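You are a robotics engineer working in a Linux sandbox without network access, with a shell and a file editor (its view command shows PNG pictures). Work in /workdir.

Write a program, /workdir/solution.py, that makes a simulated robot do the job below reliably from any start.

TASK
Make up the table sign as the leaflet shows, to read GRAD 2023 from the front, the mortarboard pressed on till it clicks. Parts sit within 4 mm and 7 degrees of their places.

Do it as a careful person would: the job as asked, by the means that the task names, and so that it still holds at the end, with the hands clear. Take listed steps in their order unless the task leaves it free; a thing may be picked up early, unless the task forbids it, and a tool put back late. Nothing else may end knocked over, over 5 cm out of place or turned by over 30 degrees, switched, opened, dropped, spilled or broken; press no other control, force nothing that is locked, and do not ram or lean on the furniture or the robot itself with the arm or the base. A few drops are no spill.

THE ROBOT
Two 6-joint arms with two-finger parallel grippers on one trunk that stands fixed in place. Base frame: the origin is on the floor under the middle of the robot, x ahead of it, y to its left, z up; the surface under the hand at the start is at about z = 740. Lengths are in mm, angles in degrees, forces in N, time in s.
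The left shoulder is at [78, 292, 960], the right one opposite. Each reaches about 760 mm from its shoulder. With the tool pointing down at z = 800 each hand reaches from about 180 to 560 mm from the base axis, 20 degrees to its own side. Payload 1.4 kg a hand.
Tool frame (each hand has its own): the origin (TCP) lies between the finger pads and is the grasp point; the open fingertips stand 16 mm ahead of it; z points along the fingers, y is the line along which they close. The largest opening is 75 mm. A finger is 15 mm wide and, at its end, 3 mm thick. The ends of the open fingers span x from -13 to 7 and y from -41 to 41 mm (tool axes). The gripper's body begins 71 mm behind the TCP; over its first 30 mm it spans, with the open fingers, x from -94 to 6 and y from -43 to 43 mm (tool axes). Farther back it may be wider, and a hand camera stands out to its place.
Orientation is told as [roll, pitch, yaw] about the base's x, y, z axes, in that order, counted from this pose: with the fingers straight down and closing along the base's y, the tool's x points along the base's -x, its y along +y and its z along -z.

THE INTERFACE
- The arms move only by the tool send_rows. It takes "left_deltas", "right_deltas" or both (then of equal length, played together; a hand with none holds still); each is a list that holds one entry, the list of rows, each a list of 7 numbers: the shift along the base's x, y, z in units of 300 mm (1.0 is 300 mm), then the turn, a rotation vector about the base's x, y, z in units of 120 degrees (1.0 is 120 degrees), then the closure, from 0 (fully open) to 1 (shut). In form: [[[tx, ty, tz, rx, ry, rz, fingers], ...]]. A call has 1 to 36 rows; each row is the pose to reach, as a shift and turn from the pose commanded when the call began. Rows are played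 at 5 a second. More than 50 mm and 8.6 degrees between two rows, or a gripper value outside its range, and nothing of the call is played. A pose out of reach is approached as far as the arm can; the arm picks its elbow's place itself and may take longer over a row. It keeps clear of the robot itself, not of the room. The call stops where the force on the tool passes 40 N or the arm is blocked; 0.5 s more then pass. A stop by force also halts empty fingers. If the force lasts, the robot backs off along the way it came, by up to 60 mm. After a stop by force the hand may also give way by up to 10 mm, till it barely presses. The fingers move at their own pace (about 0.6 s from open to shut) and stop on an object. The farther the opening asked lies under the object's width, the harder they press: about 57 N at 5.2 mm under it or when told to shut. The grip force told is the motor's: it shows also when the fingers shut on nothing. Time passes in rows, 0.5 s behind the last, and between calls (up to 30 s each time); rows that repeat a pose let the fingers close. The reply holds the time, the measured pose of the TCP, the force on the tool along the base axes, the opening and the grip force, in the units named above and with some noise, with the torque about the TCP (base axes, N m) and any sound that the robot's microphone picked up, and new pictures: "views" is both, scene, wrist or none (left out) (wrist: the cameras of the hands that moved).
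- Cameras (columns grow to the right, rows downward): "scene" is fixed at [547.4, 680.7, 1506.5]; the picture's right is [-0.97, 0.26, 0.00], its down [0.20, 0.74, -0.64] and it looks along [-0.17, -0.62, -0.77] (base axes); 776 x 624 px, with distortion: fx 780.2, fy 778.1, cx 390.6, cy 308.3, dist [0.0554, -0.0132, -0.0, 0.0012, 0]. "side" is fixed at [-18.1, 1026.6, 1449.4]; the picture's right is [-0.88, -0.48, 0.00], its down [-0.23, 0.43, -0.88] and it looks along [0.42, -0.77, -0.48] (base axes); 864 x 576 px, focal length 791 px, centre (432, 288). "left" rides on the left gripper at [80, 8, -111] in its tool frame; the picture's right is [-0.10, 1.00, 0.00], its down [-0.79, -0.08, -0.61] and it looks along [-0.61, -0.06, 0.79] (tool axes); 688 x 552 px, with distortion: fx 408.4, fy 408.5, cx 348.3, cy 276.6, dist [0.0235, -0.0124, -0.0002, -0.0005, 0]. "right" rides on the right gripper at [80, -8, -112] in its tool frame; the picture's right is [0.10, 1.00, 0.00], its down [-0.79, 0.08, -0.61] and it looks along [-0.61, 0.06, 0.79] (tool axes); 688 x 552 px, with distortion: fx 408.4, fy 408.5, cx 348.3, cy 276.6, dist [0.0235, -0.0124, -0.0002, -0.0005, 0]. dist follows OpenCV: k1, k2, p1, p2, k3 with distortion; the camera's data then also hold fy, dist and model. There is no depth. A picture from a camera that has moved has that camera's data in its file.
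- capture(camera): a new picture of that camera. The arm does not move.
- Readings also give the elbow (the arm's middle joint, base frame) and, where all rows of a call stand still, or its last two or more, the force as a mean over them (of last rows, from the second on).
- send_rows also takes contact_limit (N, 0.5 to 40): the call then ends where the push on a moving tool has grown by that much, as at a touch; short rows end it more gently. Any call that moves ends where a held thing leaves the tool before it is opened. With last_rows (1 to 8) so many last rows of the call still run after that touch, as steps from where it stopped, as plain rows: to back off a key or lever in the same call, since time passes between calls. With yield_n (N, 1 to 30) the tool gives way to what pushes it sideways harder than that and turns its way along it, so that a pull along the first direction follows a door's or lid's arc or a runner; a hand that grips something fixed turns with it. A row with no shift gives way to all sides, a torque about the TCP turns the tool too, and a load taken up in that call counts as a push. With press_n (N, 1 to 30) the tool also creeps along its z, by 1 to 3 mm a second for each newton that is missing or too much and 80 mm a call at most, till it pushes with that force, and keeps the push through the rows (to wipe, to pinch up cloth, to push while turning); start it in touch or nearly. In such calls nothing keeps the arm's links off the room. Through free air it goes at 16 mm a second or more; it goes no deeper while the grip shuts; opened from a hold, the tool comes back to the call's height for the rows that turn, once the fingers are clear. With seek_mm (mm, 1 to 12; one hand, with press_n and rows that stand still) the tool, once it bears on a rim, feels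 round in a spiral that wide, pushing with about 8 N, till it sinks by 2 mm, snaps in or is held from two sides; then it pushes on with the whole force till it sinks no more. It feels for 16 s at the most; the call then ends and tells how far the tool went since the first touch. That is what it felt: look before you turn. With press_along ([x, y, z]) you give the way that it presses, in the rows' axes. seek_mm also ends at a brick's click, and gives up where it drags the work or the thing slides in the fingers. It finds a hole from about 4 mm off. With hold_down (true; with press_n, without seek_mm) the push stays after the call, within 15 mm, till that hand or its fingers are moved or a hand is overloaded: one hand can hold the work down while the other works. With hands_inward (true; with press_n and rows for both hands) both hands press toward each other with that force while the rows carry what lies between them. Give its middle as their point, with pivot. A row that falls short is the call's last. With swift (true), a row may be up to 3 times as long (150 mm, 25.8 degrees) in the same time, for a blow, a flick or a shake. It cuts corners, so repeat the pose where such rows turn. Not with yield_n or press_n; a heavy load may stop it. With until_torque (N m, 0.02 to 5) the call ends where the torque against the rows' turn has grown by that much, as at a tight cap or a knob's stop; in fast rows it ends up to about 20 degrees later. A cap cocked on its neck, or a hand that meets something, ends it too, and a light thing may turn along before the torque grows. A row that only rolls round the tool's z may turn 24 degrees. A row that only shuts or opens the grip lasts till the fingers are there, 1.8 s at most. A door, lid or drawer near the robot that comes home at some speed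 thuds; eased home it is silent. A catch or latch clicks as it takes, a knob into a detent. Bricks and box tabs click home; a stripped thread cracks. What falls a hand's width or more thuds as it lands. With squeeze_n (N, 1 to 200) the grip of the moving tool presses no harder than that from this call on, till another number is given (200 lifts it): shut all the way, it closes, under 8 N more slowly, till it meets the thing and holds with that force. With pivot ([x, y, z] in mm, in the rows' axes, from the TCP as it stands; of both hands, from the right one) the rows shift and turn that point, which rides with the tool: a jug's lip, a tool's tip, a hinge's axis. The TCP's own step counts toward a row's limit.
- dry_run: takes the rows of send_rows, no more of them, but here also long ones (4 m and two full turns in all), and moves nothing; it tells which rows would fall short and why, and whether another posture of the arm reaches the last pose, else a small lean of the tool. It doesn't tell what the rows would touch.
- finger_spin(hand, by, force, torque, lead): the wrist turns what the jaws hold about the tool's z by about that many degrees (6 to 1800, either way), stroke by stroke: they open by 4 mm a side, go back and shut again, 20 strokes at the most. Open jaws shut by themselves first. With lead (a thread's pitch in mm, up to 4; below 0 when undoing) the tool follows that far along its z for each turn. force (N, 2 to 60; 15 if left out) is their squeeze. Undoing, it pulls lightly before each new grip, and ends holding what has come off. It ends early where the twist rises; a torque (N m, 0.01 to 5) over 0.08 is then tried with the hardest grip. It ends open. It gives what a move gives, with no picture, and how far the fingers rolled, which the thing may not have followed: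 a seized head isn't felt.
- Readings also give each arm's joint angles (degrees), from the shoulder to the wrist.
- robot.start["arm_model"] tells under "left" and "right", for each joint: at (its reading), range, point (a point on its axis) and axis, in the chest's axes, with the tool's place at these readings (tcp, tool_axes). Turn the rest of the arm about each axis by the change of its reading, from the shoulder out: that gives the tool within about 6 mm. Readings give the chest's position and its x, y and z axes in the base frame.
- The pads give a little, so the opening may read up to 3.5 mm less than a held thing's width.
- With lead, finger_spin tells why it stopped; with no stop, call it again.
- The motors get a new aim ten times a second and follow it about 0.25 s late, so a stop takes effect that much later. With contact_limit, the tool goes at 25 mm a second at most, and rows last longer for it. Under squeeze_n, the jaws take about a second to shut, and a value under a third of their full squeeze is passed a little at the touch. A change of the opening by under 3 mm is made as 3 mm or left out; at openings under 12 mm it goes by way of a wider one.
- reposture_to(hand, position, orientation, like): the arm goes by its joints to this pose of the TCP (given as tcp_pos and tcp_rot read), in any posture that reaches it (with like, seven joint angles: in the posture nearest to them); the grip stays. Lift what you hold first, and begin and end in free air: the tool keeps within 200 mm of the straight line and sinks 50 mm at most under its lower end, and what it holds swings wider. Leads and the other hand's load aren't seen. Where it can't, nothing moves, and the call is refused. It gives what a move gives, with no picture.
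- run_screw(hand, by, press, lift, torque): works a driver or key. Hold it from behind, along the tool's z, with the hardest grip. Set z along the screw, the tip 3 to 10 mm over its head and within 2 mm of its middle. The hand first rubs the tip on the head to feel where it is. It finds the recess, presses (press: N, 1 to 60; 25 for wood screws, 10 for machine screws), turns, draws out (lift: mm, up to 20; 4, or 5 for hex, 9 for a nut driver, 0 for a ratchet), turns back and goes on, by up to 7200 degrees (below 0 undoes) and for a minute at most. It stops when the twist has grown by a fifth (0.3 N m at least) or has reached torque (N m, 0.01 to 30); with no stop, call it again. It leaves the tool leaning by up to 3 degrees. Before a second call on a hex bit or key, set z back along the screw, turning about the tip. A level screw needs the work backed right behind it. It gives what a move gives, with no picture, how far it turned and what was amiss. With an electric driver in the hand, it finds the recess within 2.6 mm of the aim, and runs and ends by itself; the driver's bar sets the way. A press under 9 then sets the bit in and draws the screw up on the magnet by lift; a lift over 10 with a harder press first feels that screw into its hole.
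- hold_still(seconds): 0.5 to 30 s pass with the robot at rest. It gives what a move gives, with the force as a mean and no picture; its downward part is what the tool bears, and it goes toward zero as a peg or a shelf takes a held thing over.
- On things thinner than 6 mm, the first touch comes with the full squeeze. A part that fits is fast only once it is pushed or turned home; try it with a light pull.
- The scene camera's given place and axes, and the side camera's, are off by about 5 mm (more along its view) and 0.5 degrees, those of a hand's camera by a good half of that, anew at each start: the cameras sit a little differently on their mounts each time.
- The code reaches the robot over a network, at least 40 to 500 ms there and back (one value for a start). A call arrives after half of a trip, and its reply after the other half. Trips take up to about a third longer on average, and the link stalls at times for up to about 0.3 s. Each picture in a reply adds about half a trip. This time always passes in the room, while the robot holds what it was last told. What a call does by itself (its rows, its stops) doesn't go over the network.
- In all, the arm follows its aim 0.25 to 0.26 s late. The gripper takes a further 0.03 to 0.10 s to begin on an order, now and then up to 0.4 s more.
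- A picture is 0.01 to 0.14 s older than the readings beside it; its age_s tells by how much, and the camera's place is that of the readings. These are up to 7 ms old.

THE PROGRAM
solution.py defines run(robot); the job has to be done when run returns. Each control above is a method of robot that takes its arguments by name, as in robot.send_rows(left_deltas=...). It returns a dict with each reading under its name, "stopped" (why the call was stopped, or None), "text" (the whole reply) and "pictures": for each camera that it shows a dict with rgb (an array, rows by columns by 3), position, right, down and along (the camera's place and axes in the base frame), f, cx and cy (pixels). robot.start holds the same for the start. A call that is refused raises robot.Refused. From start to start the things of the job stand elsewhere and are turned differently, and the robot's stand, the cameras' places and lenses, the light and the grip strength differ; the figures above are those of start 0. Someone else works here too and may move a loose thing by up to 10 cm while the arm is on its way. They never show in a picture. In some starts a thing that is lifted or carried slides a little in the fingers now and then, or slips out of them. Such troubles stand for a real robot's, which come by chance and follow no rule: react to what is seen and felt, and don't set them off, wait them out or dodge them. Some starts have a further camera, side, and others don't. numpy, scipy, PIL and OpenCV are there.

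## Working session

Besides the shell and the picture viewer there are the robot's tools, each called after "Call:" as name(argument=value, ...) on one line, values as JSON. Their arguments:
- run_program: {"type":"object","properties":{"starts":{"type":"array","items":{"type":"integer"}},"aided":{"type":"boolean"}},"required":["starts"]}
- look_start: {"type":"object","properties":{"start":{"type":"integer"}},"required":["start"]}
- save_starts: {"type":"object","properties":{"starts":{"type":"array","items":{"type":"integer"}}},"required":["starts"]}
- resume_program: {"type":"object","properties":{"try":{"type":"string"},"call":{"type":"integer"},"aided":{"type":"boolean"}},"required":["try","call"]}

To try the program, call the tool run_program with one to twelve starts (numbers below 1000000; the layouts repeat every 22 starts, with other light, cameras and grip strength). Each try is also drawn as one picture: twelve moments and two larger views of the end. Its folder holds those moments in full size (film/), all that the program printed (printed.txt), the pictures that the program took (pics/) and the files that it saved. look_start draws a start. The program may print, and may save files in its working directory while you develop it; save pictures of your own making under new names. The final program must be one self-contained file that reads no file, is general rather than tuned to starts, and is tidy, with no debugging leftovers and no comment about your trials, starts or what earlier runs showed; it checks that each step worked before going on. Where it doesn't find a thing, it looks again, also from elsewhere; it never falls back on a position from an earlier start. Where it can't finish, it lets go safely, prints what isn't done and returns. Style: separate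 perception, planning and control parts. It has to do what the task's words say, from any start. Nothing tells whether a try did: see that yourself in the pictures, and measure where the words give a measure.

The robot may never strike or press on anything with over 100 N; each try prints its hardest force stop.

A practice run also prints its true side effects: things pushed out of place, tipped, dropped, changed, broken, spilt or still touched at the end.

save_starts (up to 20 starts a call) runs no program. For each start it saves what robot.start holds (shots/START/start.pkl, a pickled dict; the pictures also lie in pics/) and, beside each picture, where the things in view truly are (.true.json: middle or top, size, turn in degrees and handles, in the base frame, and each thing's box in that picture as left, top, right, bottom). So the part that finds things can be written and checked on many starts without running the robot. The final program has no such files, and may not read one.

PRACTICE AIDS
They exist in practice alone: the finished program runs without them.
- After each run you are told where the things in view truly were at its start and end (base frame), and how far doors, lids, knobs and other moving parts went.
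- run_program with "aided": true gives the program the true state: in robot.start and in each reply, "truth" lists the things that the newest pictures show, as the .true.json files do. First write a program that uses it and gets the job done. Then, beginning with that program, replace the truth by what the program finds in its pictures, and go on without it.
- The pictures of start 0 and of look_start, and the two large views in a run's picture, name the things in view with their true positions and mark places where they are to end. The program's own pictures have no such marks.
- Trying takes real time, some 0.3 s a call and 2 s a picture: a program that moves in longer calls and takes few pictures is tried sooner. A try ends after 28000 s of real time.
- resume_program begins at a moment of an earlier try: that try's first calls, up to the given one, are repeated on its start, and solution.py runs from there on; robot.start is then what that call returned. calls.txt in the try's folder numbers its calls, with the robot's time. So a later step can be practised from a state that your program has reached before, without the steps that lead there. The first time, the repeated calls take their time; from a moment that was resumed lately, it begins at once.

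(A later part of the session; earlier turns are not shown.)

```bash
cd /workdir; cat src/g_plans.py
```

```text
# ======================================================================================
# Planning: the moves of the job
# ======================================================================================

HOVER = 55.0
LEAST_ROOM = 4.0
LEAST_GAP = 1.5
STAND_OFF = 50.0
DROP = 2.0
FIRM_PUSH = 25.0

Reach = collections.namedtuple("Reach", "merit hand grasp")
Handover = collections.namedtuple("Handover", "merit q grasp")
Place = collections.namedtuple("Place", "merit pose tool leads_on")
Pull = collections.namedtuple("Pull", "merit reach way")
Slide = collections.namedtuple("Slide", "merit reach goal in_the_way")


def best_first(options):
    return sorted(options, key=lambda option: -option.merit)


def nominal_room(hand, tools):
    return joint_room(joint_angles(hand, tools))


def room_to_come_down(hand, tools):
    return np.minimum(nominal_room(hand, tools), nominal_room(hand, shift(z=HOVER) @ tools))


def reach_merits(room, cost):
    return np.where(room > LEAST_ROOM, np.minimum(room, 20) - cost, -np.inf)


def sign_at(T, steps):
    """The bodies of the plinth at a pose, with the parts of so many steps in their seats."""
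    return [(shape_of("plinth"), T)] + [(shape_of(kind), T @ seat) for kind, seat in SEATS[:steps]]


def sweep(start, goal):
    """The poses through which a thing passes as it slides to a goal."""
    distance, angle = apart(goal, start)
    shares = np.linspace(0, 1, int(max(distance / 20, angle / 6)) + 2)
    return np.array([between(start, goal, share) for share in shares])


def grasp_gaps(bodies, T, grasps):
    """The clearance of each grasp on a thing at T, as the hand comes down on it."""
    gaps = np.zeros(len(grasps))
    for opening in {grasp.opening for grasp in grasps}:
        which = [i for i, grasp in enumerate(grasps) if grasp.opening == opening]
        tools = np.array([shift(z=z) @ T @ grasps[i].local for i in which for z in (0, 18, 45)])
        gaps[which] = gripper_gaps(bodies, tools, opening).reshape(-1, 3).min(1)
    return gaps


@functools.lru_cache(None)
def free_seating_grasps(step):
    """The seating grasps for a step that keep clear of the sign as it stands by then."""
    kind, seat = SEATS[step]
    grasps = seating_grasps(kind)
    gaps = grasp_gaps(sign_at(np.eye(4), step), seat, grasps)
    return [grasp for grasp, gap in zip(grasps, gaps) if gap > 3]


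@functools.lru_cache(None)
def meeting_poses(hand):
    """Easy poses of a tool in the room between the arms, with their joint readings."""
    random = np.random.default_rng(1)
    tools = np.tile(np.eye(4), (80000, 1, 1))
    tools[:, :3, :3] = Rotation.from_quat(random.standard_normal((len(tools), 4))).as_matrix()
    tools[:, :3, 3] = random.uniform((260, -300, 820), (580, 300, 980), (len(tools), 3))
    qs = joint_angles(hand, tools)
    easy = (joint_room(qs) > 12) & (tools[:, 2, 2] < 0.1)
    return tools[easy], qs[easy]


class Planner:
    """Chooses grasps, handovers, places and viewpoints for the world as it is believed to be."""

    def __init__(self, world):
        self.world, self.arms, self.random = world, world.arms, np.random.default_rng(2)
        # How much chance is mixed into the merits, so that what keeps failing is tried another way.
        self.unrest = 0.0

    def _shaken(self, merits):
        return self.random.normal(merits, self.unrest)

    def load(self, hand):
        part = self.world.held(hand)
        return part and Load(part.shape, part.local)

    def space(self, hand, opening):
        """The room that a hand has now. Till the plinth is found, it may stand anywhere."""
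        bodies = (self.world.bodies([self.world.held(hand)])
                  + swollen(self.arms[other(hand)].bodies(), ARM_BERTH))
        if not self.world.plinth.known:
            top = TABLE_Z + self.world.whole("plinth").high[2]
            bodies.append(block((*TABLE_AREA[0], 0), (*TABLE_AREA[1], top)))
        return Space(self.arms[hand], bodies, opening, self.load(hand))

    def route(self, hand, q, opening):
        if not joint_room(q) > 0:
            return None
        return self.space(hand, opening).route(q, self.random)

    def room_below(self, hand):
        """How far a hand can go straight down with what it holds."""
        arm, drops = self.arms[hand], np.arange(0, 400, 2.0)
        qs = arm.angles(np.array([shift(z=-drop) @ arm.pose for drop in drops]))
        free = joint_room(qs) > 0
        space = Space(arm, self.world.bodies([self.world.held(hand)]), arm.opening, self.load(hand))
        free[free] = space.gaps(qs[free]) > DROP
        return drops[max(free.argmin() - 1, 0)]

    # ----- Grasps

    def reaches(self, shape, T, grasps, bodies, hands=HANDS, leeway=0.0):
        """The ways, best first, in which a hand can come down on a thing at T among some bodies."""
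        tools = T @ np.array([grasp.local for grasp in grasps])
        found = []
        for hand in hands:
            arm = self.arms[hand]
            low, high = (arm.angles(shift(z=z) @ tools) for z in (0, HOVER))
            room = np.minimum(joint_room(low), joint_room(high)) + leeway
            easy = room > LEAST_ROOM
            if easy.any():
                gaps = np.minimum(*(link_gaps(bodies, arm.frames(q[easy])) for q in (low, high)))
                room[easy] = np.minimum(room[easy], LEAST_ROOM + gaps + leeway)
            found += [Reach(merit, hand, grasp) for grasp, merit
                      in zip(grasps, reach_merits(room, [grasp.cost for grasp in grasps]))
                      if merit > -np.inf]
        gaps = grasp_gaps([(shape, T)] + FIXTURES, T, [reach.grasp for reach in found])
        found = [reach for reach, gap in zip(found, gaps) if gap > LEAST_GAP]
        gaps = grasp_gaps(bodies, T, [reach.grasp for reach in found])
        return best_first(reach._replace(merit=self._shaken(reach.merit + min(gap, 10)))
                          for reach, gap in zip(found, gaps) if gap > LEAST_GAP)

    def picks(self, part):
        return self.reaches(part.shape, part.pose, picking_grasps(part.kind),
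                            self.world.bodies([part]))

    def widened(self, part, reach):
        """A reach with the fingers wide open, if there is room for that."""
        wide = reach.grasp._replace(opening=min(reach.grasp.width + 22, FULL_OPENING))
        roomy = self.reaches(part.shape, part.pose, [wide], swollen(self.world.bodies([part]), 2),
                             [reach.hand], leeway=2.5)
        return roomy[0] if roomy else reach

    def still_free(self, thing, planned, reach):
        """Whether a reach that was planned for a thing at one pose does for it as it lies now."""
        return (thing.known and is_near(thing.pose, planned, 25, 15)
                and bool(self.reaches(thing.shape, thing.pose, [reach.grasp],
                                      self.world.bodies([thing]), [reach.hand], leeway=2.5)))

    def can_seat(self, step, hand, grasp):
        """Whether a hand can set the part that it holds in its seat without a new grasp."""
        closing = X if KINDS[step] == "cap" else Y
        return (abs(grasp.local[:3, 1] @ closing) > 0.9
                and bool(self.seatings(step, self.world.plinth.pose, [grasp], [hand])))

    def seatings(self, step, plinth, grasps=None, hands=HANDS):
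        """The ways to set the part of a step in its seat, with the plinth at a pose."""
        kind, seat = SEATS[step]
        bodies = sign_at(plinth, step) + self.world.bodies(self.world.things)
        found = self.reaches(shape_of(kind), plinth @ seat, grasps or free_seating_grasps(step),
                             bodies, hands)
        return [reach for reach in found if kind != "cap" or self._can_press(reach, plinth @ seat)]

    def _can_press(self, reach, T):
        """Whether the aim that presses a part at T home keeps to the joints' range and off the
        robot's body."""
        hand, grasp = reach.hand, reach.grasp
        q = self.arms[hand].angles(T @ grasp.local)
        q = q + joint_leads(hand, q, inverse(grasp.local)[:3, 3], -FIRM_PUSH * Z)
        return (joint_room(q) > 0
                and gripper_gaps(FIXTURES[1:], tool_pose(hand, q[None]), grasp.width)[0] > -8)

    @staticmethod
    def deliveries(kind, picks, seatings):
        """The picks, best first, that lead to a seating at once or by way of the other hand."""
        found = []
        for pick in picks:
            direct = [seating.merit + 10 for seating in seatings
                      if seating.hand == pick.hand and seating.grasp is pick.grasp]
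            far_from_top = (pick.grasp.local[2, 2] > 0.6 if kind == "cap" else
                            apply(pick.grasp.local, 9 * Z)[2] < 2 * FOOT)
            passed = [seating.merit for seating in seatings
                      if seating.hand != pick.hand and far_from_top]
            if direct + passed:
                found.append(pick._replace(merit=pick.merit + max(direct + passed)))
        return best_first(found)

    def delivery(self, part, step):
        """The best pick from which a part gets to its seat, or None."""
        seatings = self.seatings(step, self.world.plinth.pose)
        found = []
        for pick in self.deliveries(part.kind, self.picks(part), seatings)[:16]:
            if any(s.hand == pick.hand and s.grasp is pick.grasp for s in seatings):
                return pick
            handover = self.handover(part, pick.hand, pick.grasp, seatings)
            if handover is not None:
                found.append(pick._replace(merit=pick.merit + handover.merit))
            if len(found) == 5:
                break
        return max(found, key=lambda pick: pick.merit, default=None)

    # ----- Passing a part from hand to hand

    def handover(self, part, giver, held, seatings):
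        """The best way for the other hand to take a part over with a seating grasp, or None."""
        taker = other(giver)
        bodies = self.world.bodies([part])
        tools, qs = meeting_poses(giver)
        poses = tools @ inverse(held.local)
        middles = apply(poses, part.shape.centre[None])
        below = middles * (1, 1, 0) + (TABLE_Z + 20) * Z
        large = self.world.bodies(self.world.parts) + FIXTURES[1:]
        safety = 0.2 * gaps_to(large, below, 40.0) - 0.04 * (middles[:, 0, 2] - TABLE_Z)
        found = []
        for seating in [seating for seating in seatings if seating.hand == taker][:5]:
            grasp = seating.grasp
            way_in = np.array([grasp.local @ shift(z=-back) for back in (0, 15, 30, STAND_OFF)])
            if gripper_gaps([(gripper_shape(held.opening), held.local)], way_in,
                            grasp.opening).min() < 8:
                continue
            taking = joint_angles(taker, poses @ grasp.local)
            room = np.minimum(joint_room(qs), joint_room(taking))
            travel = abs(qs - PARKED).sum(1) + abs(np.nan_to_num(taking) - PARKED).sum(1)
            merits = self._shaken(np.minimum(room, 25) + safety - 0.01 * travel + seating.merit)
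            order = np.argsort(-np.where(room > 10, merits, -np.inf))[:min(60, np.sum(room > 10))]
            for chunk in np.array_split(order, 4) if len(order) >= 4 else ():
                i = next((i for i in chunk[self._can_meet(
                    giver, tools[chunk], held, poses[chunk] @ grasp.local, grasp, bodies)]), None)
                if i is not None:
                    found.append(Handover(merits[i], self.arms[giver].angles(tools[i]), grasp))
                    break
        return max(found, key=lambda handover: handover.merit, default=None)

    def _can_meet(self, giver, giving, held, taking, grasp, bodies):
        """Which pairs of tool poses leave both hands room to come and go."""
        free = np.ones(len(giving), bool)
        for hand, tools, opening in ((giver, giving, held.opening),
                                     (other(giver), taking, grasp.opening)):
            parked = swollen(self.arms[other(hand)].bodies(PARKED), ARM_BERTH + 10)
            space = Space(self.arms[hand], bodies + parked, opening)
            for back in (0, STAND_OFF):
                qs = self.arms[hand].angles(tools @ shift(z=-back))
                free &= joint_room(qs) > 6
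                if free.any():
                    free[free] = space.gaps(qs[free]) > 25
        return free

    # ----- Setting a part down in a better place

    def resting_place(self, part, step, hand, grasp, slide=None):
        """The best place to lay a part that is held with this grasp, or None.

        If it can't be laid flat, it is set down at a tilt and left to settle.
        """
        fallback = None
        for tilt in (0, 20, -20, 40, -40, 60, -60):
            as_if = grasp._replace(local=grasp.local @ shift(z=9) @ rot_y(tilt) @ shift(z=-9))
            place = self._flat_place(part, step, hand, as_if, slide)
            if place is not None:
                lowest = part.shape.lowest(place.tool @ inverse(grasp.local))
                place = place._replace(merit=place.merit - abs(tilt),
                                       tool=shift(z=max(TABLE_Z - lowest, 0) + DROP) @ place.tool)
                if place.leads_on and abs(tilt) < 45:
                    return place
                fallback = fallback or place
        return fallback

    def _flat_place(self, part, step, hand, grasp, slide):
        plinth = self.world.plinth.pose
        way = sweep(plinth, slide.goal) if slide else [plinth]
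        loose = self.world.bodies([part, self.world.plinth])
        taken = loose + [(self.world.plinth.shape, T) for T in way] + FIXTURES[1:]
        spots = lattice((250, -450, 0), (610, 450, 0), 30)
        free = gaps_to(taken, spots[:, None] + (TABLE_Z + 8) * Z, part.shape.radius)
        spots, free = spots[free > 12], free[free > 12]
        turns = np.array([part.shape.resting(rot_z(angle) @ rest) for rest in part.shape.rests
                          if (rest @ grasp.local)[2, 2] < -0.5 for angle in range(0, 360, 20)])
        if not len(turns):
            return None
        poses = np.tile(turns, (len(spots), 1, 1))
        poses[:, :3, 3] += np.repeat(spots, len(turns), axis=0)
        room = room_to_come_down(hand, poses @ grasp.local)
        merits = (reach_merits(room - 4, 0) + 0.2 * np.repeat(np.minimum(free, 40), len(turns))
                  - 0.01 * np.linalg.norm(poses[:, :3, 3] - part.pose[:3, 3], axis=1)
                  - apply(poses, part.shape.centre[None])[:, 0, 2] + TABLE_Z + 4)
        poses, merits = poses[merits > -np.inf], merits[merits > -np.inf]
        if not len(poses):
            return None

        seatings = self.seatings(step, way[-1])
        grasps = [g for g in picking_grasps(part.kind) if (turns @ g.local)[:, 2, 2].min() < -0.6]
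        onward = self.deliveries(part.kind, [Reach(-g.cost, h, g) for g in grasps for h in HANDS],
                                 seatings)
        stopover = -100 - 0.1 * np.linalg.norm(poses[:, :2, 3] - (350, 0), axis=1)
        merits = merits + np.max([stopover] + [pick.merit + reach_merits(
            nominal_room(pick.hand, poses @ pick.grasp.local) - 4, 0) for pick in onward[:40]], 0)
        order = np.argsort(-merits)
        fallback = None
        for i in np.r_[order[:10], order[10:600:10]]:
            if self.reaches(part.shape, shift(z=DROP) @ poses[i], [grasp],
                            self.world.bodies([part]), [hand]):
                picks = self.reaches(part.shape, poses[i], grasps, loose + sign_at(way[-1], step))
                place = Place(merits[i], poses[i], poses[i] @ grasp.local,
                              bool(self.deliveries(part.kind, picks, seatings)))
                if place.leads_on:
                    return place
                fallback = fallback or place
        return fallback

    def relocation(self, part, step, slide=None):
        """The best pick for laying a part in a better place, or None."""
        picks = self.picks(part)
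        found = []
        for pick in picks[:3] + picks[3::max(len(picks) // 12, 1)]:
            place = self.resting_place(part, step, pick.hand, pick.grasp, slide)
            if place is not None:
                found.append(pick._replace(merit=pick.merit + place.merit + 100 * place.leads_on))
            if sum(pick.merit > 100 for pick in found) == 3:
                break
        return max(found, key=lambda pick: pick.merit, default=None)

    # ----- Drawing a part that no hand can take into the open

    def pull(self, part):
        """The best stroke with shut fingertips, in a hole of a part or behind it, or None."""
        ways, found = self._ways_out(part), []
        for spot in hooking_spots(part.shape, part.pose):
            strokes = best_first(filter(None, (self._stroke(part, spot, way) for way in ways)))
            reaches = strokes and self.reaches(part.shape, part.pose, hooks(part.pose, spot),
                                               self.world.bodies())
            found += itertools.islice(
                (Pull(stroke.merit + reach.merit, reach, stroke.way)
                 for stroke, reach in itertools.product(strokes, reaches[:4])
                 if self._can_stroke(part, reach, stroke.way)), 1)
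        return max(found, key=lambda pull: pull.merit, default=None)

    def _ways_out(self, part):
        """The shifts that bring a part nearer to a hand, or give it more room."""
        shape, bodies, ways = part.shape, self.world.bodies([part]), []
        for length, angle in itertools.product((30, 60, 100), range(0, 360, 20)):
            way = apply(rot_z(angle), length * X)
            poses = sweep(part.pose, shift(*way) @ part.pose)
            gaps = gaps_to(bodies + FIXTURES[1:], apply(poses, shape.hull))
            middles = apply(poses, shape.centre[None])[:, 0, :2]
            ease = 0.2 * np.minimum(gaps, 40) - 0.15 * np.hypot(*(abs(middles) - (400, 220)).T)
            if gaps.min() > min(gaps[0] - 1, 10):
                free = bool(self.reaches(shape, poses[-1], picking_grasps(part.kind), bodies))
                ways.append(Pull(ease[-1] - ease[0] + 25 * free, None, way))
        return [way for way in ways if way.merit > 1]

    @staticmethod
    def _stroke(part, spot, pull):
        """The stroke from a spot that moves a part a given way, or None if it would miss it."""
        ahead = np.arange(0, 26, 2.0)[:, None] * unit(pull.way)
        meets = part.shape.distance(apply(inverse(part.pose), spot + ahead)) < 0
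        aside = abs(np.cross(part.middle - spot, unit(pull.way))[2])
        leads = (spot + ahead[meets.argmax()] - part.middle) @ unit(pull.way) > aside / 2
        if not meets.any() or (aside > 0.3 * part.shape.radius and not leads):
            return None
        return Pull(pull.merit - 0.3 * aside, None, pull.way + ahead[meets.argmax()])

    def _can_stroke(self, part, reach, way):
        arm, start = self.arms[reach.hand], shift(z=-HOOK_SINK) @ part.pose @ reach.grasp.local
        qs = arm.angles(sweep(start, shift(*way) @ start))
        return (joint_room(qs).min() > LEAST_ROOM - 1
                and Space(arm, self.world.bodies([part]), 0).gaps(qs).min() > 0)

    # ----- Sliding the plinth to where the hands reach all its seats

    @staticmethod
    def seat_merits(poses, step):
        """How well each hand reaches a step's seat, for a stack of poses of the plinth."""
        merits = {hand: np.full(len(poses), -np.inf) for hand in HANDS}
        for grasp in free_seating_grasps(step):
            tools = poses @ SEATS[step][1] @ grasp.local
            cramped = tools[:, 0, 3] < 340
            cramped[cramped] = gripper_gaps(FIXTURES[1:], tools[cramped], grasp.opening) < 12
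            for hand in HANDS:
                room = room_to_come_down(hand, tools) - 3 - 90 * cramped
                merits[hand] = np.maximum(merits[hand], reach_merits(room, 2 * grasp.cost))
        return merits

    def seats_in_reach(self, steps, plinth, spare=0.0):
        return all(max(self.seat_merits(plinth[None], step).values()) > spare
                   and self.seatings(step, plinth) for step in steps)

    def slide(self, parts):
        """The best move of the plinth, given the parts that are left by step, or None."""
        plinth, leaflet = self.world.plinth, self.world.bodies(self.world.things)
        now = plinth.pose
        places = lattice((330, -100, -60), (470, 100, 60), 20)
        goals = rot_z(places[:, 2] + heading(now[:, 0]))
        goals[:, :3, 3] = np.c_[places[:, :2], np.full(len(places), now[2, 3])]
        distances = np.linalg.norm(goals[:, :3, 3] - now[:3, 3], axis=1)
        merits = -0.02 * distances - 0.06 * abs(places[:, 2])
        merits -= 100 * (gaps_to(FIXTURES[1:] + leaflet, apply(goals, plinth.shape.hull)) < 30)
        picks = {step: self.reaches(part.shape, part.pose, picking_grasps(part.kind), leaflet)
                 for step, part in parts.items() if part.known}
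        for step in parts:
            by_hand = self.seat_merits(goals, step)
            either = np.maximum(*by_hand.values())
            takers = {other(pick.hand) for pick in picks.get(step, ()) if pick.merit > 15}
            merits = merits + 0.4 * np.max([either - 12] + [by_hand[hand] for hand in takers], 0)

        reaches = self.reaches(plinth.shape, now, sliding_grasps(), self.world.bodies([plinth]))
        holds = [merit + reach_merits(nominal_room(hand, goals @ grasp.local) - 4, 0)
                 for merit, hand, grasp in reaches]
        holds = np.reshape(holds, (-1, len(goals)))
        merits += 0.3 * (holds.max(0, initial=-np.inf) - 45)
        bother = {step: 4 if self.picks(parts[step]) else 40 for step in picks}
        best = Slide(-np.inf, None, None, None)
        for i in np.argsort(-merits)[:min(np.sum(merits > -50), 150)]:
            way, reach = sweep(now, goals[i]), reaches[holds[:, i].argmax()]
            if merits[i] > best.merit and self._can_slide(reach, way):
                in_the_way = [step for step in picks
                              if self._in_the_way(parts[step], step, picks[step], way)]
                merit = merits[i] - sum(bother[step] for step in in_the_way)
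                if merit > best.merit and self.seats_in_reach(parts, goals[i], 3):
                    best = Slide(merit, reach, goals[i], in_the_way)
        return best if best.reach else None

    def _can_slide(self, reach, way):
        plinth, arm = self.world.plinth, self.arms[reach.hand]
        fixed = self.world.bodies(self.world.things)
        gaps = gaps_to(fixed + FIXTURES[1:], apply(way, plinth.shape.hull))
        qs = arm.angles(way @ reach.grasp.local)
        return (gaps.min() > min(gaps[0] - 1, 25) and joint_room(qs).min() > LEAST_ROOM
                and Space(arm, fixed, reach.grasp.opening).gaps(qs).min() > 25)

    def _in_the_way(self, part, step, picks, way):
        """Whether the plinth would run into a part, or the sign would hem it in."""
        gaps = gaps_to([(self.world.plinth.shape, np.eye(4))],
                       apply(inverse(way) @ part.pose, part.shape.hull))
        grasps = [pick.grasp for pick in picks[:12]]
        return (gaps.min() < min(gaps[0] - 1, 20)
                or not np.any(grasp_gaps(sign_at(way[-1], step), part.pose, grasps) > 8))

    # ----- Viewpoints

    def viewpoints(self, hand, target, distance, facing=None, watched=None):
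        """Joint readings, best first, from which a hand's camera sees a point well.

        With facing, the point lies on a flat thing with that normal, to be seen from either side.
        """
        arm, count = self.arms[hand], 6000
        mount = self.world.cameras[hand].local
        yaw, pitch, roll = self.random.uniform((-150, -30, -50), (150, 65, 50), (count, 3)).T
        tools = rot_z(yaw) @ rot_y(-pitch) @ rot_x(roll) @ DOWN
        spots = self.random.uniform((-0.3, -0.4, 1), (0.3, -0.18, 1), (count, 3))
        depths = self.random.uniform(0.9, 1.9, count)
        spots = apply(mount, spots * distance * depths[:, None])
        tools[:, :3, 3] = target - (tools[:, :3, :3] @ spots[..., None])[..., 0]
        eyes = apply(tools, mount[None, :3, 3])[:, 0]
        sights = unit(eyes - target)
        qs = joint_angles(hand, tools)
        merits = (reach_merits(joint_room(qs) - 4, 12 * depths)
                  - 0.02 * abs(np.nan_to_num(qs) - arm.q).sum(1))
        if facing is None:
            merits += 20 * np.minimum(sights[:, 2], 0.85)
        else:
            merits += 50 * np.minimum(abs(sights @ facing), 0.7) - 20 * abs(sights[:, 2] - 0.5)
            merits[abs(sights @ facing) < 0.35] = -np.inf
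        merits[tools[:, 2, 3] < TABLE_Z + 80] = -np.inf
        order = np.argsort(-merits)[:np.sum(merits > -np.inf)]
        screens = filled(self.world.bodies([watched])) + self.arms[other(hand)].bodies()
        lines = target + np.linspace(0.15, 0.9, 16)[:, None] * (eyes[order] - target)[:, None]
        order = order[gaps_to(screens, lines) > 10]
        space = self.space(hand, FULL_OPENING)
        for first in range(0, len(order), 50):
            qs = arm.angles(tools[order[first:first + 50]])
            qs = qs[joint_room(qs) > LEAST_ROOM]
            yield from qs[space.gaps(qs) > 32] if len(qs) else ()
```

```bash
cd /workdir; cat src/i_job.py
```

```text
# ======================================================================================
# The job
# ======================================================================================

MOST_SETBACKS, MOST_DOUBTS = 14, 3
SURVEY_SPOTS = ((520, 0), (500, 280), (330, 0), (250, 350), (650, 120), (380, 420), (640, 400))
# Where, beside its seat, a part is tried in turn till it goes in.
PROBES = ((0, 0), (0, 0), (0, 1.3), (0, -1.3), (1.5, 0), (-1.5, 0))
PRESS_FORCES = (10, 15, 20, 25, 30, 35)
# The joint readings at which a hand holds a part up for the other hand's camera.
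SHOWING = np.array([15.0, 5.0, 95.0, 72.0, 90.0, 15.0])


class Job:
    def __init__(self, robot):
        self.start = robot.start
        self.world = World(robot.start)
        self.planner = Planner(self.world)
        self.rig = Rig(robot, self.world, self.planner)
        self.plinth, self.arms = self.world.plinth, self.world.arms
        self.grasp = None
        self.setbacks = 0
        self.finished = False

    def run(self):
        pictures = [self.world.develop(name, self.start["pictures"][name]) for name in CAMERAS]
        self.world.find_leaflet(pictures)
        for picture in pictures:
            self.attempt(self.world.observe, picture)
        for hand in HANDS:
            self.attempt(self.seek_leaflet, hand, pictures)
        fewest, troubles, doubts = len(SEATS), 0, 0
        while not self.finished and self.setbacks < MOST_SETBACKS:
            if not self.attempt(self.advance):
                troubles, doubts = troubles + 1, doubts + 1
            self.setbacks += 1
            if len(self.steps_left()) < fewest:
                fewest, troubles, doubts, self.setbacks = len(self.steps_left()), 0, 0, 0
            self.planner.unrest = np.clip(2.0 * max(troubles - 1, self.setbacks - 3), 0, 8)
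            if doubts >= MOST_DOUBTS and not self.held() and self.attempt(self.start_afresh):
                doubts = 0
        if self.finished:
            print("The sign is made up.")
        else:
            self.give_up()

    @staticmethod
    def attempt(action, *arguments):
        """Tells whether an action went through; whatever goes wrong, the job goes on from there."""
        try:
            action(*arguments)
        except Exception as trouble:
            print(f"{type(trouble).__name__}: {trouble}")
            return False
        return True

    def start_afresh(self):
        """Trouble that keeps coming may lie in what has been learnt, so that is learnt anew."""
        for hand in HANDS:
            self.rig.park(hand)
        self.world.start_afresh()

    def give_up(self):
        for hand in HANDS:
            part = self.world.held(hand)
            if part is not None and not self.attempt(self.lay_down, part, KINDS.index(part.kind)):
                self.attempt(self.let_go, part)
            self.attempt(self.rig.park, hand)
        print("Not in place:", ", ".join(KINDS[step] for step in self.steps_left()) or "unchecked")

    def held(self):
        return self.world.held("left") or self.world.held("right")

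    def steps_left(self):
        return [step for step, kind in enumerate(KINDS)
                if self.world.occupant(step) is None or (kind == "cap" and not self.rig.clicked)]

    def parts_left(self):
        """The parts that aren't seated yet, by step. Of two alike, each goes to the far seat."""
        steps = self.steps_left()
        seated = [self.world.occupant(step) for step in range(len(SEATS)) if step not in steps]
        loose = [part for part in self.world.parts if part not in seated]
        loose.sort(key=lambda part: -part.middle[1] if part.known else 0)
        parts = {}
        for step in sorted(steps, key=lambda step: (self.plinth.pose @ SEATS[step][1])[1, 3]):
            parts[step] = next(part for part in loose
                               if part.kind == KINDS[step] and part not in parts.values())
        return dict(sorted(parts.items()))

    def advance(self):
        """Does the next thing that is needed."""
        held = self.held()
        if held is None or not self.plinth.known:
            self.survey()
        for part in self.world.parts:
            if held is None and part.may_be_mirrored and part.parent is self.plinth:
                return self.inspect(part)
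        parts = self.parts_left()
        if held is not None:
            steps = [step for step in parts if KINDS[step] == held.kind]
            if steps[0] == min(parts) and self.setbacks % 4 != 3:
                self.deliver(held, steps[0])
            else:
                self.lay_down(held, steps[0])
        elif not parts:
            self.finished = True
        elif not self.planner.seats_in_reach(parts, self.plinth.pose):
            self.move_plinth(parts)
        else:
            self.fetch(parts[min(parts)], min(parts))

    def fetch(self, part, step):
        if part.is_on_edge:
            self.examine(part)
        if not part.known:
            raise Trouble(f"can't find the {part.kind}")
        pick = self.planner.delivery(part, step)
        if pick is None:
            self.relocate(part, step)
        else:
            self.pick(part, pick)
            self.deliver(part, step)

    # ----- Looking

    def seek_leaflet(self, hand, pictures):
        """Adds a look at the back of the table to the pictures, if they don't show the leaflet."""
        if not self.world.leaflet.known and self.watch(hand, (700, 0, TABLE_Z + 110), 400, X):
            pictures.append(self.rig.picture(hand))
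            self.world.find_leaflet(pictures)
            self.rig.park(hand)

    def survey(self):
        """Looks over the table from the parked hands, and from elsewhere for what is missing."""
        for hand in HANDS:
            self.rig.park(hand)
        self.rig.look(CAMERAS)
        for part, hand in itertools.product(self.world.parts, HANDS):
            if part.local is None and part.trace is not None:
                self.glance(hand, (*part.trace[:2], TABLE_Z))
        for (x, y), hand in itertools.product(SURVEY_SPOTS, HANDS):
            if not all(thing.known for thing in self.world.things):
                self.glance(hand, (x, y * side_of(hand), TABLE_Z), self.plinth)
        for hand in HANDS:
            if not self.plinth.known:
                raise Trouble("can't find the plinth")
            if hand not in self.plinth.witnesses:
                self.glance(hand, self.plinth.middle, self.plinth)

    def glance(self, hand, target, thing=None):
        if not self.world.held(hand) and self.watch(hand, target, 330, thing=thing):
            self.rig.look([hand, "scene"])
            self.rig.park(hand)

    def watch(self, hand, target, distance, facing=None, thing=None):
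        """Brings a free hand's camera to bear on a point; gives the cameras that do."""
        viewpoints = self.planner.viewpoints(hand, np.array(target), distance, facing, thing)
        for q in itertools.islice(viewpoints, 3):
            if self.planner.route(hand, q, FULL_OPENING) is not None:
                self.rig.travel(hand, q, FULL_OPENING)
                return [hand]
        return []

    def watch_face(self, hand, part):
        return self.watch(hand, part.middle, 190, part.pose[:3, 1], part)

    def examine(self, part):
        """Looks at the face of a character that stands, as from above it shows only its edge."""
        for hand in sorted(HANDS, key=lambda hand: -side_of(hand) * part.middle[1]):
            if self.watch_face(hand, part):
                picture = self.rig.picture(hand)
                if self.world.observe(picture, [part]).get(part, 0) < SURE_FIT and part.known:
                    self.world.confirm(picture, part)
                return self.rig.park(hand)

    def check(self, cameras, *things):
        """Looks at things that have to be in view for the work to go on."""
        seen = self.rig.look(cameras, things)
        for thing in things:
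            if thing not in seen or not thing.known:
                raise Trouble(f"the {thing.kind} isn't where it should be")
            self.check_hold(thing)

    def check_hold(self, thing):
        if thing.in_hand and not is_near(inverse(thing.local), self.grasp.local, 7, 8):
            raise Trouble(f"the {thing.kind} has slid in the fingers")

    # ----- Taking hold and letting go

    def come_down(self, thing, reach):
        """Brings a hand down on a thing, looking on the way."""
        rig, hand, grasp = self.rig, reach.hand, reach.grasp
        planned = thing.pose
        rig.travel(hand, self.arms[hand].angles(shift(z=HOVER) @ planned @ grasp.local),
                   grasp.opening)
        rig.look(["scene"])
        picture = rig.picture(hand)
        score = self.world.observe(picture, [thing]).get(thing, 0)
        if score < SURE_FIT and thing.is_loose and not (thing is self.plinth or thing.is_on_edge):
            score = self.world.confirm(picture, thing)
        if not score:
            self.world.lose(thing)
        if not self.planner.still_free(thing, planned, reach):
            raise Trouble(f"the {thing.kind} isn't where it was")
        rig.glide(hand, shift(z=20) @ thing.pose @ grasp.local)
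        rig.look([hand], [thing])
        if not self.planner.still_free(thing, planned, reach):
            self.lift(hand)
            raise Trouble(f"the {thing.kind} isn't where it was")
        thing.handled = True
        rig.settle(hand, shift(z=20) @ thing.pose @ grasp.local, 2.5)
        rig.settle(hand, thing.pose @ grasp.local, 1.5)

    def close_on(self, thing, reach):
        self.come_down(thing, reach)
        self.grasp = reach.grasp
        if not self.rig.grip(reach.hand, reach.grasp.width):
            self.release(reach.hand)
            raise Trouble(f"the {reach.hand} hand missed the {thing.kind}")

    def lift(self, hand):
        self.rig.glide(hand, shift(z=HOVER) @ self.arms[hand].pose)

    def release(self, hand):
        self.rig.set_opening(hand, self.grasp.opening)
        self.lift(hand)

    def pick(self, part, reach):
        self.close_on(part, self.planner.widened(part, reach))
        self.grasp = reach.grasp
        self.world.attach(part, reach.hand, reach.grasp.local)
        self.lift(reach.hand)
        self.rig.look([reach.hand], [part])

    def held_grasp(self, part):
        return self.grasp._replace(local=inverse(part.local))

    def lay_down(self, part, step, slide=None):
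        rig, hand = self.rig, part.parent.hand
        rig.park(other(hand))
        place = (self.planner.resting_place(part, step, hand, self.held_grasp(part), slide)
                 or self.planner.resting_place(part, step, hand,
                                               self.grasp._replace(local=part.hold), slide))
        if place is None:
            raise Trouble(f"found no place for the {part.kind}")
        rig.travel(hand, self.arms[hand].angles(shift(z=HOVER) @ place.tool))
        # A hand that is held up on the way down has met the table sooner than it thought.
        arrived = self.attempt(rig.settle, hand, place.tool, 2.0)
        self.world.put(part, None, place.pose, (4, 4, 0.15, 0.1, 0.1, 4))
        if not arrived:
            rig.ease_off(hand)
        self.release(hand)
        if part not in rig.look([hand], [part]):
            self.world.lose(part)

    def let_go(self, part):
        """Lowers a part straight down till it is just over what lies below, and opens the hand."""
        hand = part.parent.hand
        drop = self.planner.room_below(hand)
        self.rig.glide(hand, shift(z=-drop) @ self.arms[hand].pose)
        self.world.lose(part)
        self.release(hand)

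    # ----- Making room

    def move_plinth(self, parts):
        slide = self.planner.slide(parts)
        if slide is None:
            raise Trouble("found no way to bring the plinth within reach")
        for step in slide.in_the_way:
            self.relocate(parts[step], step, slide)
        for hand in HANDS:
            self.rig.park(hand)
        rig, plinth, hand = self.rig, self.plinth, slide.reach.hand
        self.close_on(plinth, slide.reach)
        hold = inverse(plinth.pose) @ self.arms[hand].pose
        self.attempt(rig.drag, hand, slide.goal @ hold)
        self.world.put(plinth, None, laid_flat(plinth.shape, self.arms[hand].pose @ inverse(hold)),
                       (6, 6, 0.15, 0.1, 0.1, 4))
        self.attempt(rig.glide, hand, plinth.pose @ hold)
        self.release(hand)
        rig.look([hand], [plinth])

    def relocate(self, part, step, slide=None):
        for hand in HANDS:
            self.rig.park(hand)
        if not part.known:
            raise Trouble(f"can't find the {part.kind}")
        pick = self.planner.relocation(part, step, slide)
        if pick is None:
            self.pull(part)
            raise Trouble(f"the {part.kind} had to be drawn into the open")
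        self.pick(part, pick)
        self.lay_down(part, step, slide)

    def pull(self, part):
        pull = self.planner.pull(part)
        if pull is None:
            raise Trouble(f"found no way to move the {part.kind}")
        hand = pull.reach.hand
        self.come_down(part, pull.reach)
        start = shift(z=-HOOK_SINK) @ part.pose @ pull.reach.grasp.local
        self.world.lose(part)
        self.rig.glide(hand, start, GENTLE)
        self.rig.glide(hand, shift(*pull.way) @ start, GENTLE)
        self.lift(hand)
        self.rig.set_opening(hand, FULL_OPENING)
        self.rig.look([hand])

    # ----- From the hand to the seat

    def deliver(self, part, step):
        hand = part.parent.hand
        grasp = self.grasp = self.held_grasp(part)
        if not self.planner.can_seat(step, hand, grasp):
            handover = self.planner.handover(part, hand, grasp,
                                             self.planner.seatings(step, self.plinth.pose))
            if handover is None:
                return self.lay_down(part, step)
            self.hand_over(part, handover)
        self.seat(part, step)

    def hand_over(self, part, handover):
        rig, giver = self.rig, part.parent.hand
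        taker, grasp = other(giver), handover.grasp
        rig.park(taker)
        rig.travel(giver, handover.q)
        rig.look([giver], [part])
        self.check_hold(part)
        self.stand_off(taker, part, grasp)
        if part in rig.look([taker], [part]):
            rig.look([giver], [part])
            self.check_hold(part)
        else:
            self.check(self.watch_face(taker, part) or [giver], part)
            self.stand_off(taker, part, grasp)
        rig.settle(taker, part.pose @ grasp.local @ shift(z=-28), 2.5)
        rig.look([taker], [part])
        self.check_hold(part)
        rig.settle(taker, part.pose @ grasp.local, 1.5)
        if not rig.grip(taker, grasp.width):
            self.draw_back(taker, grasp.opening)
            raise Trouble(f"the {taker} hand missed the {part.kind}")
        self.world.attach(part, taker, grasp.local)
        opening, self.grasp = self.grasp.opening, grasp
        self.draw_back(giver, opening)
        rig.look([giver, taker], [part])

    def stand_off(self, hand, part, grasp):
        q = self.arms[hand].angles(part.pose @ grasp.local @ shift(z=-STAND_OFF))
        self.rig.set_opening(hand, grasp.opening)
        self.rig.travel(hand, q)

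    def draw_back(self, hand, opening):
        self.rig.set_opening(hand, opening)
        self.rig.glide(hand, self.arms[hand].pose @ shift(z=-STAND_OFF))

    def over_seat(self, part, step, *offset):
        """The pose of the tool that holds a part so far from its seat."""
        return self.plinth.pose @ shift(*offset) @ SEATS[step][1] @ inverse(part.local)

    def is_in(self, part, step, height):
        """Whether a part is right over its seat, and by less than a height."""
        x, y, z = (inverse(self.plinth.pose @ SEATS[step][1]) @ part.pose)[:3, 3]
        return np.hypot(x, y) < 4 and z < height

    def hover(self, part, step):
        """Brings a part over its seat, and gives the cameras that watch it there."""
        rig, hand = self.rig, part.parent.hand
        rig.park(other(hand))
        rig.travel(hand, self.arms[hand].angles(self.over_seat(part, step, 0, 0, HOVER - 10)))
        rig.look([hand], [self.plinth, part])
        if not self.plinth.known:
            raise Trouble("the plinth isn't where it was")
        return (self.watch_face(other(hand), part) or ["scene"]) + [hand]

    def show(self, part):
        """Holds a part up to the other hand's camera, to learn how it lies in the fingers."""
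        hand = part.parent.hand
        self.rig.park(other(hand))
        self.rig.travel(hand, SHOWING)
        self.check(self.watch_face(other(hand), part) + [hand], part)

    def seat(self, part, step):
        """Sets a part in its seat, while the other hand's camera watches if it can."""
        rig, hand, plinth = self.rig, part.parent.hand, self.plinth
        cameras = self.hover(part, step)
        for count, probe in enumerate(PROBES):
            if part not in rig.look(cameras, [plinth, part]) or (count == 1 and "scene" in cameras):
                self.show(part)
                cameras = self.hover(part, step)
                rig.look(cameras, [plinth, part])
            self.check_hold(part)
            if self.insert(part, step, probe):
                break
        else:
            self.lift(hand)
            raise Trouble(f"the {part.kind} didn't go into its seat")
        if part.kind == "cap":
            rig.press(hand, part.local[:3, 3], PRESS_FORCES)
        self.world.put(part, plinth, SEATS[step][1], IN_SEAT)
        self.release(hand)
        if rig.look(cameras, [plinth, part]).get(part, 0) < CLEAR_FIT:
            self.inspect(part)

    def inspect(self, part):
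        """Looks at a seated part from elsewhere, and gives it up for lost if it isn't seen."""
        for hand in HANDS:
            self.rig.park(other(hand))
            if not part.known:
                return
            if part in self.rig.look(self.watch_face(hand, part), [self.plinth, part]):
                part.may_be_mirrored = False
                return
        self.world.lose(part)

    def insert(self, part, step, probe):
        """Lowers a part into its seat, and tells whether it went in; if not, lifts it off again."""
        rig, hand, foot = self.rig, part.parent.hand, part.local[:3, 3]
        mouth = PIN_TOP - POST_TOP if part.kind == "cap" else FOOT
        if not (self.plinth.known
                and is_near(self.over_seat(part, step, 0, 0, mouth), self.arms[hand].pose, 60, 25)):
            raise Trouble("the plinth isn't where it was")
        rig.settle(hand, self.over_seat(part, step, 0, 0, mouth + 6), 2.0, foot, slack=1.5)
        rig.look([hand], [self.plinth, part])
        if not self.plinth.known:
            raise Trouble("the plinth isn't where it was")
        rig.settle(hand, self.over_seat(part, step, *probe, mouth + 3.5), 0.9, foot, slack=3)
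        rig.glide(hand, self.over_seat(part, step, *probe, mouth - 9), GENTLE)
        if not self.is_in(part, step, mouth - 5):
            rig.wiggle(hand, foot)
        for _ in range(2):
            if self.is_in(part, step, mouth - 5):
                rig.glide(hand, self.over_seat(part, step, 0, 0, -1), GENTLE)
            if self.is_in(part, step, 5):
                return True
        rig.glide(hand, shift(z=12) @ self.arms[hand].pose)
        rig.glide(hand, self.over_seat(part, step, 0, 0, mouth + 8))
        return False


def run(robot):
    Job(robot).run()
```

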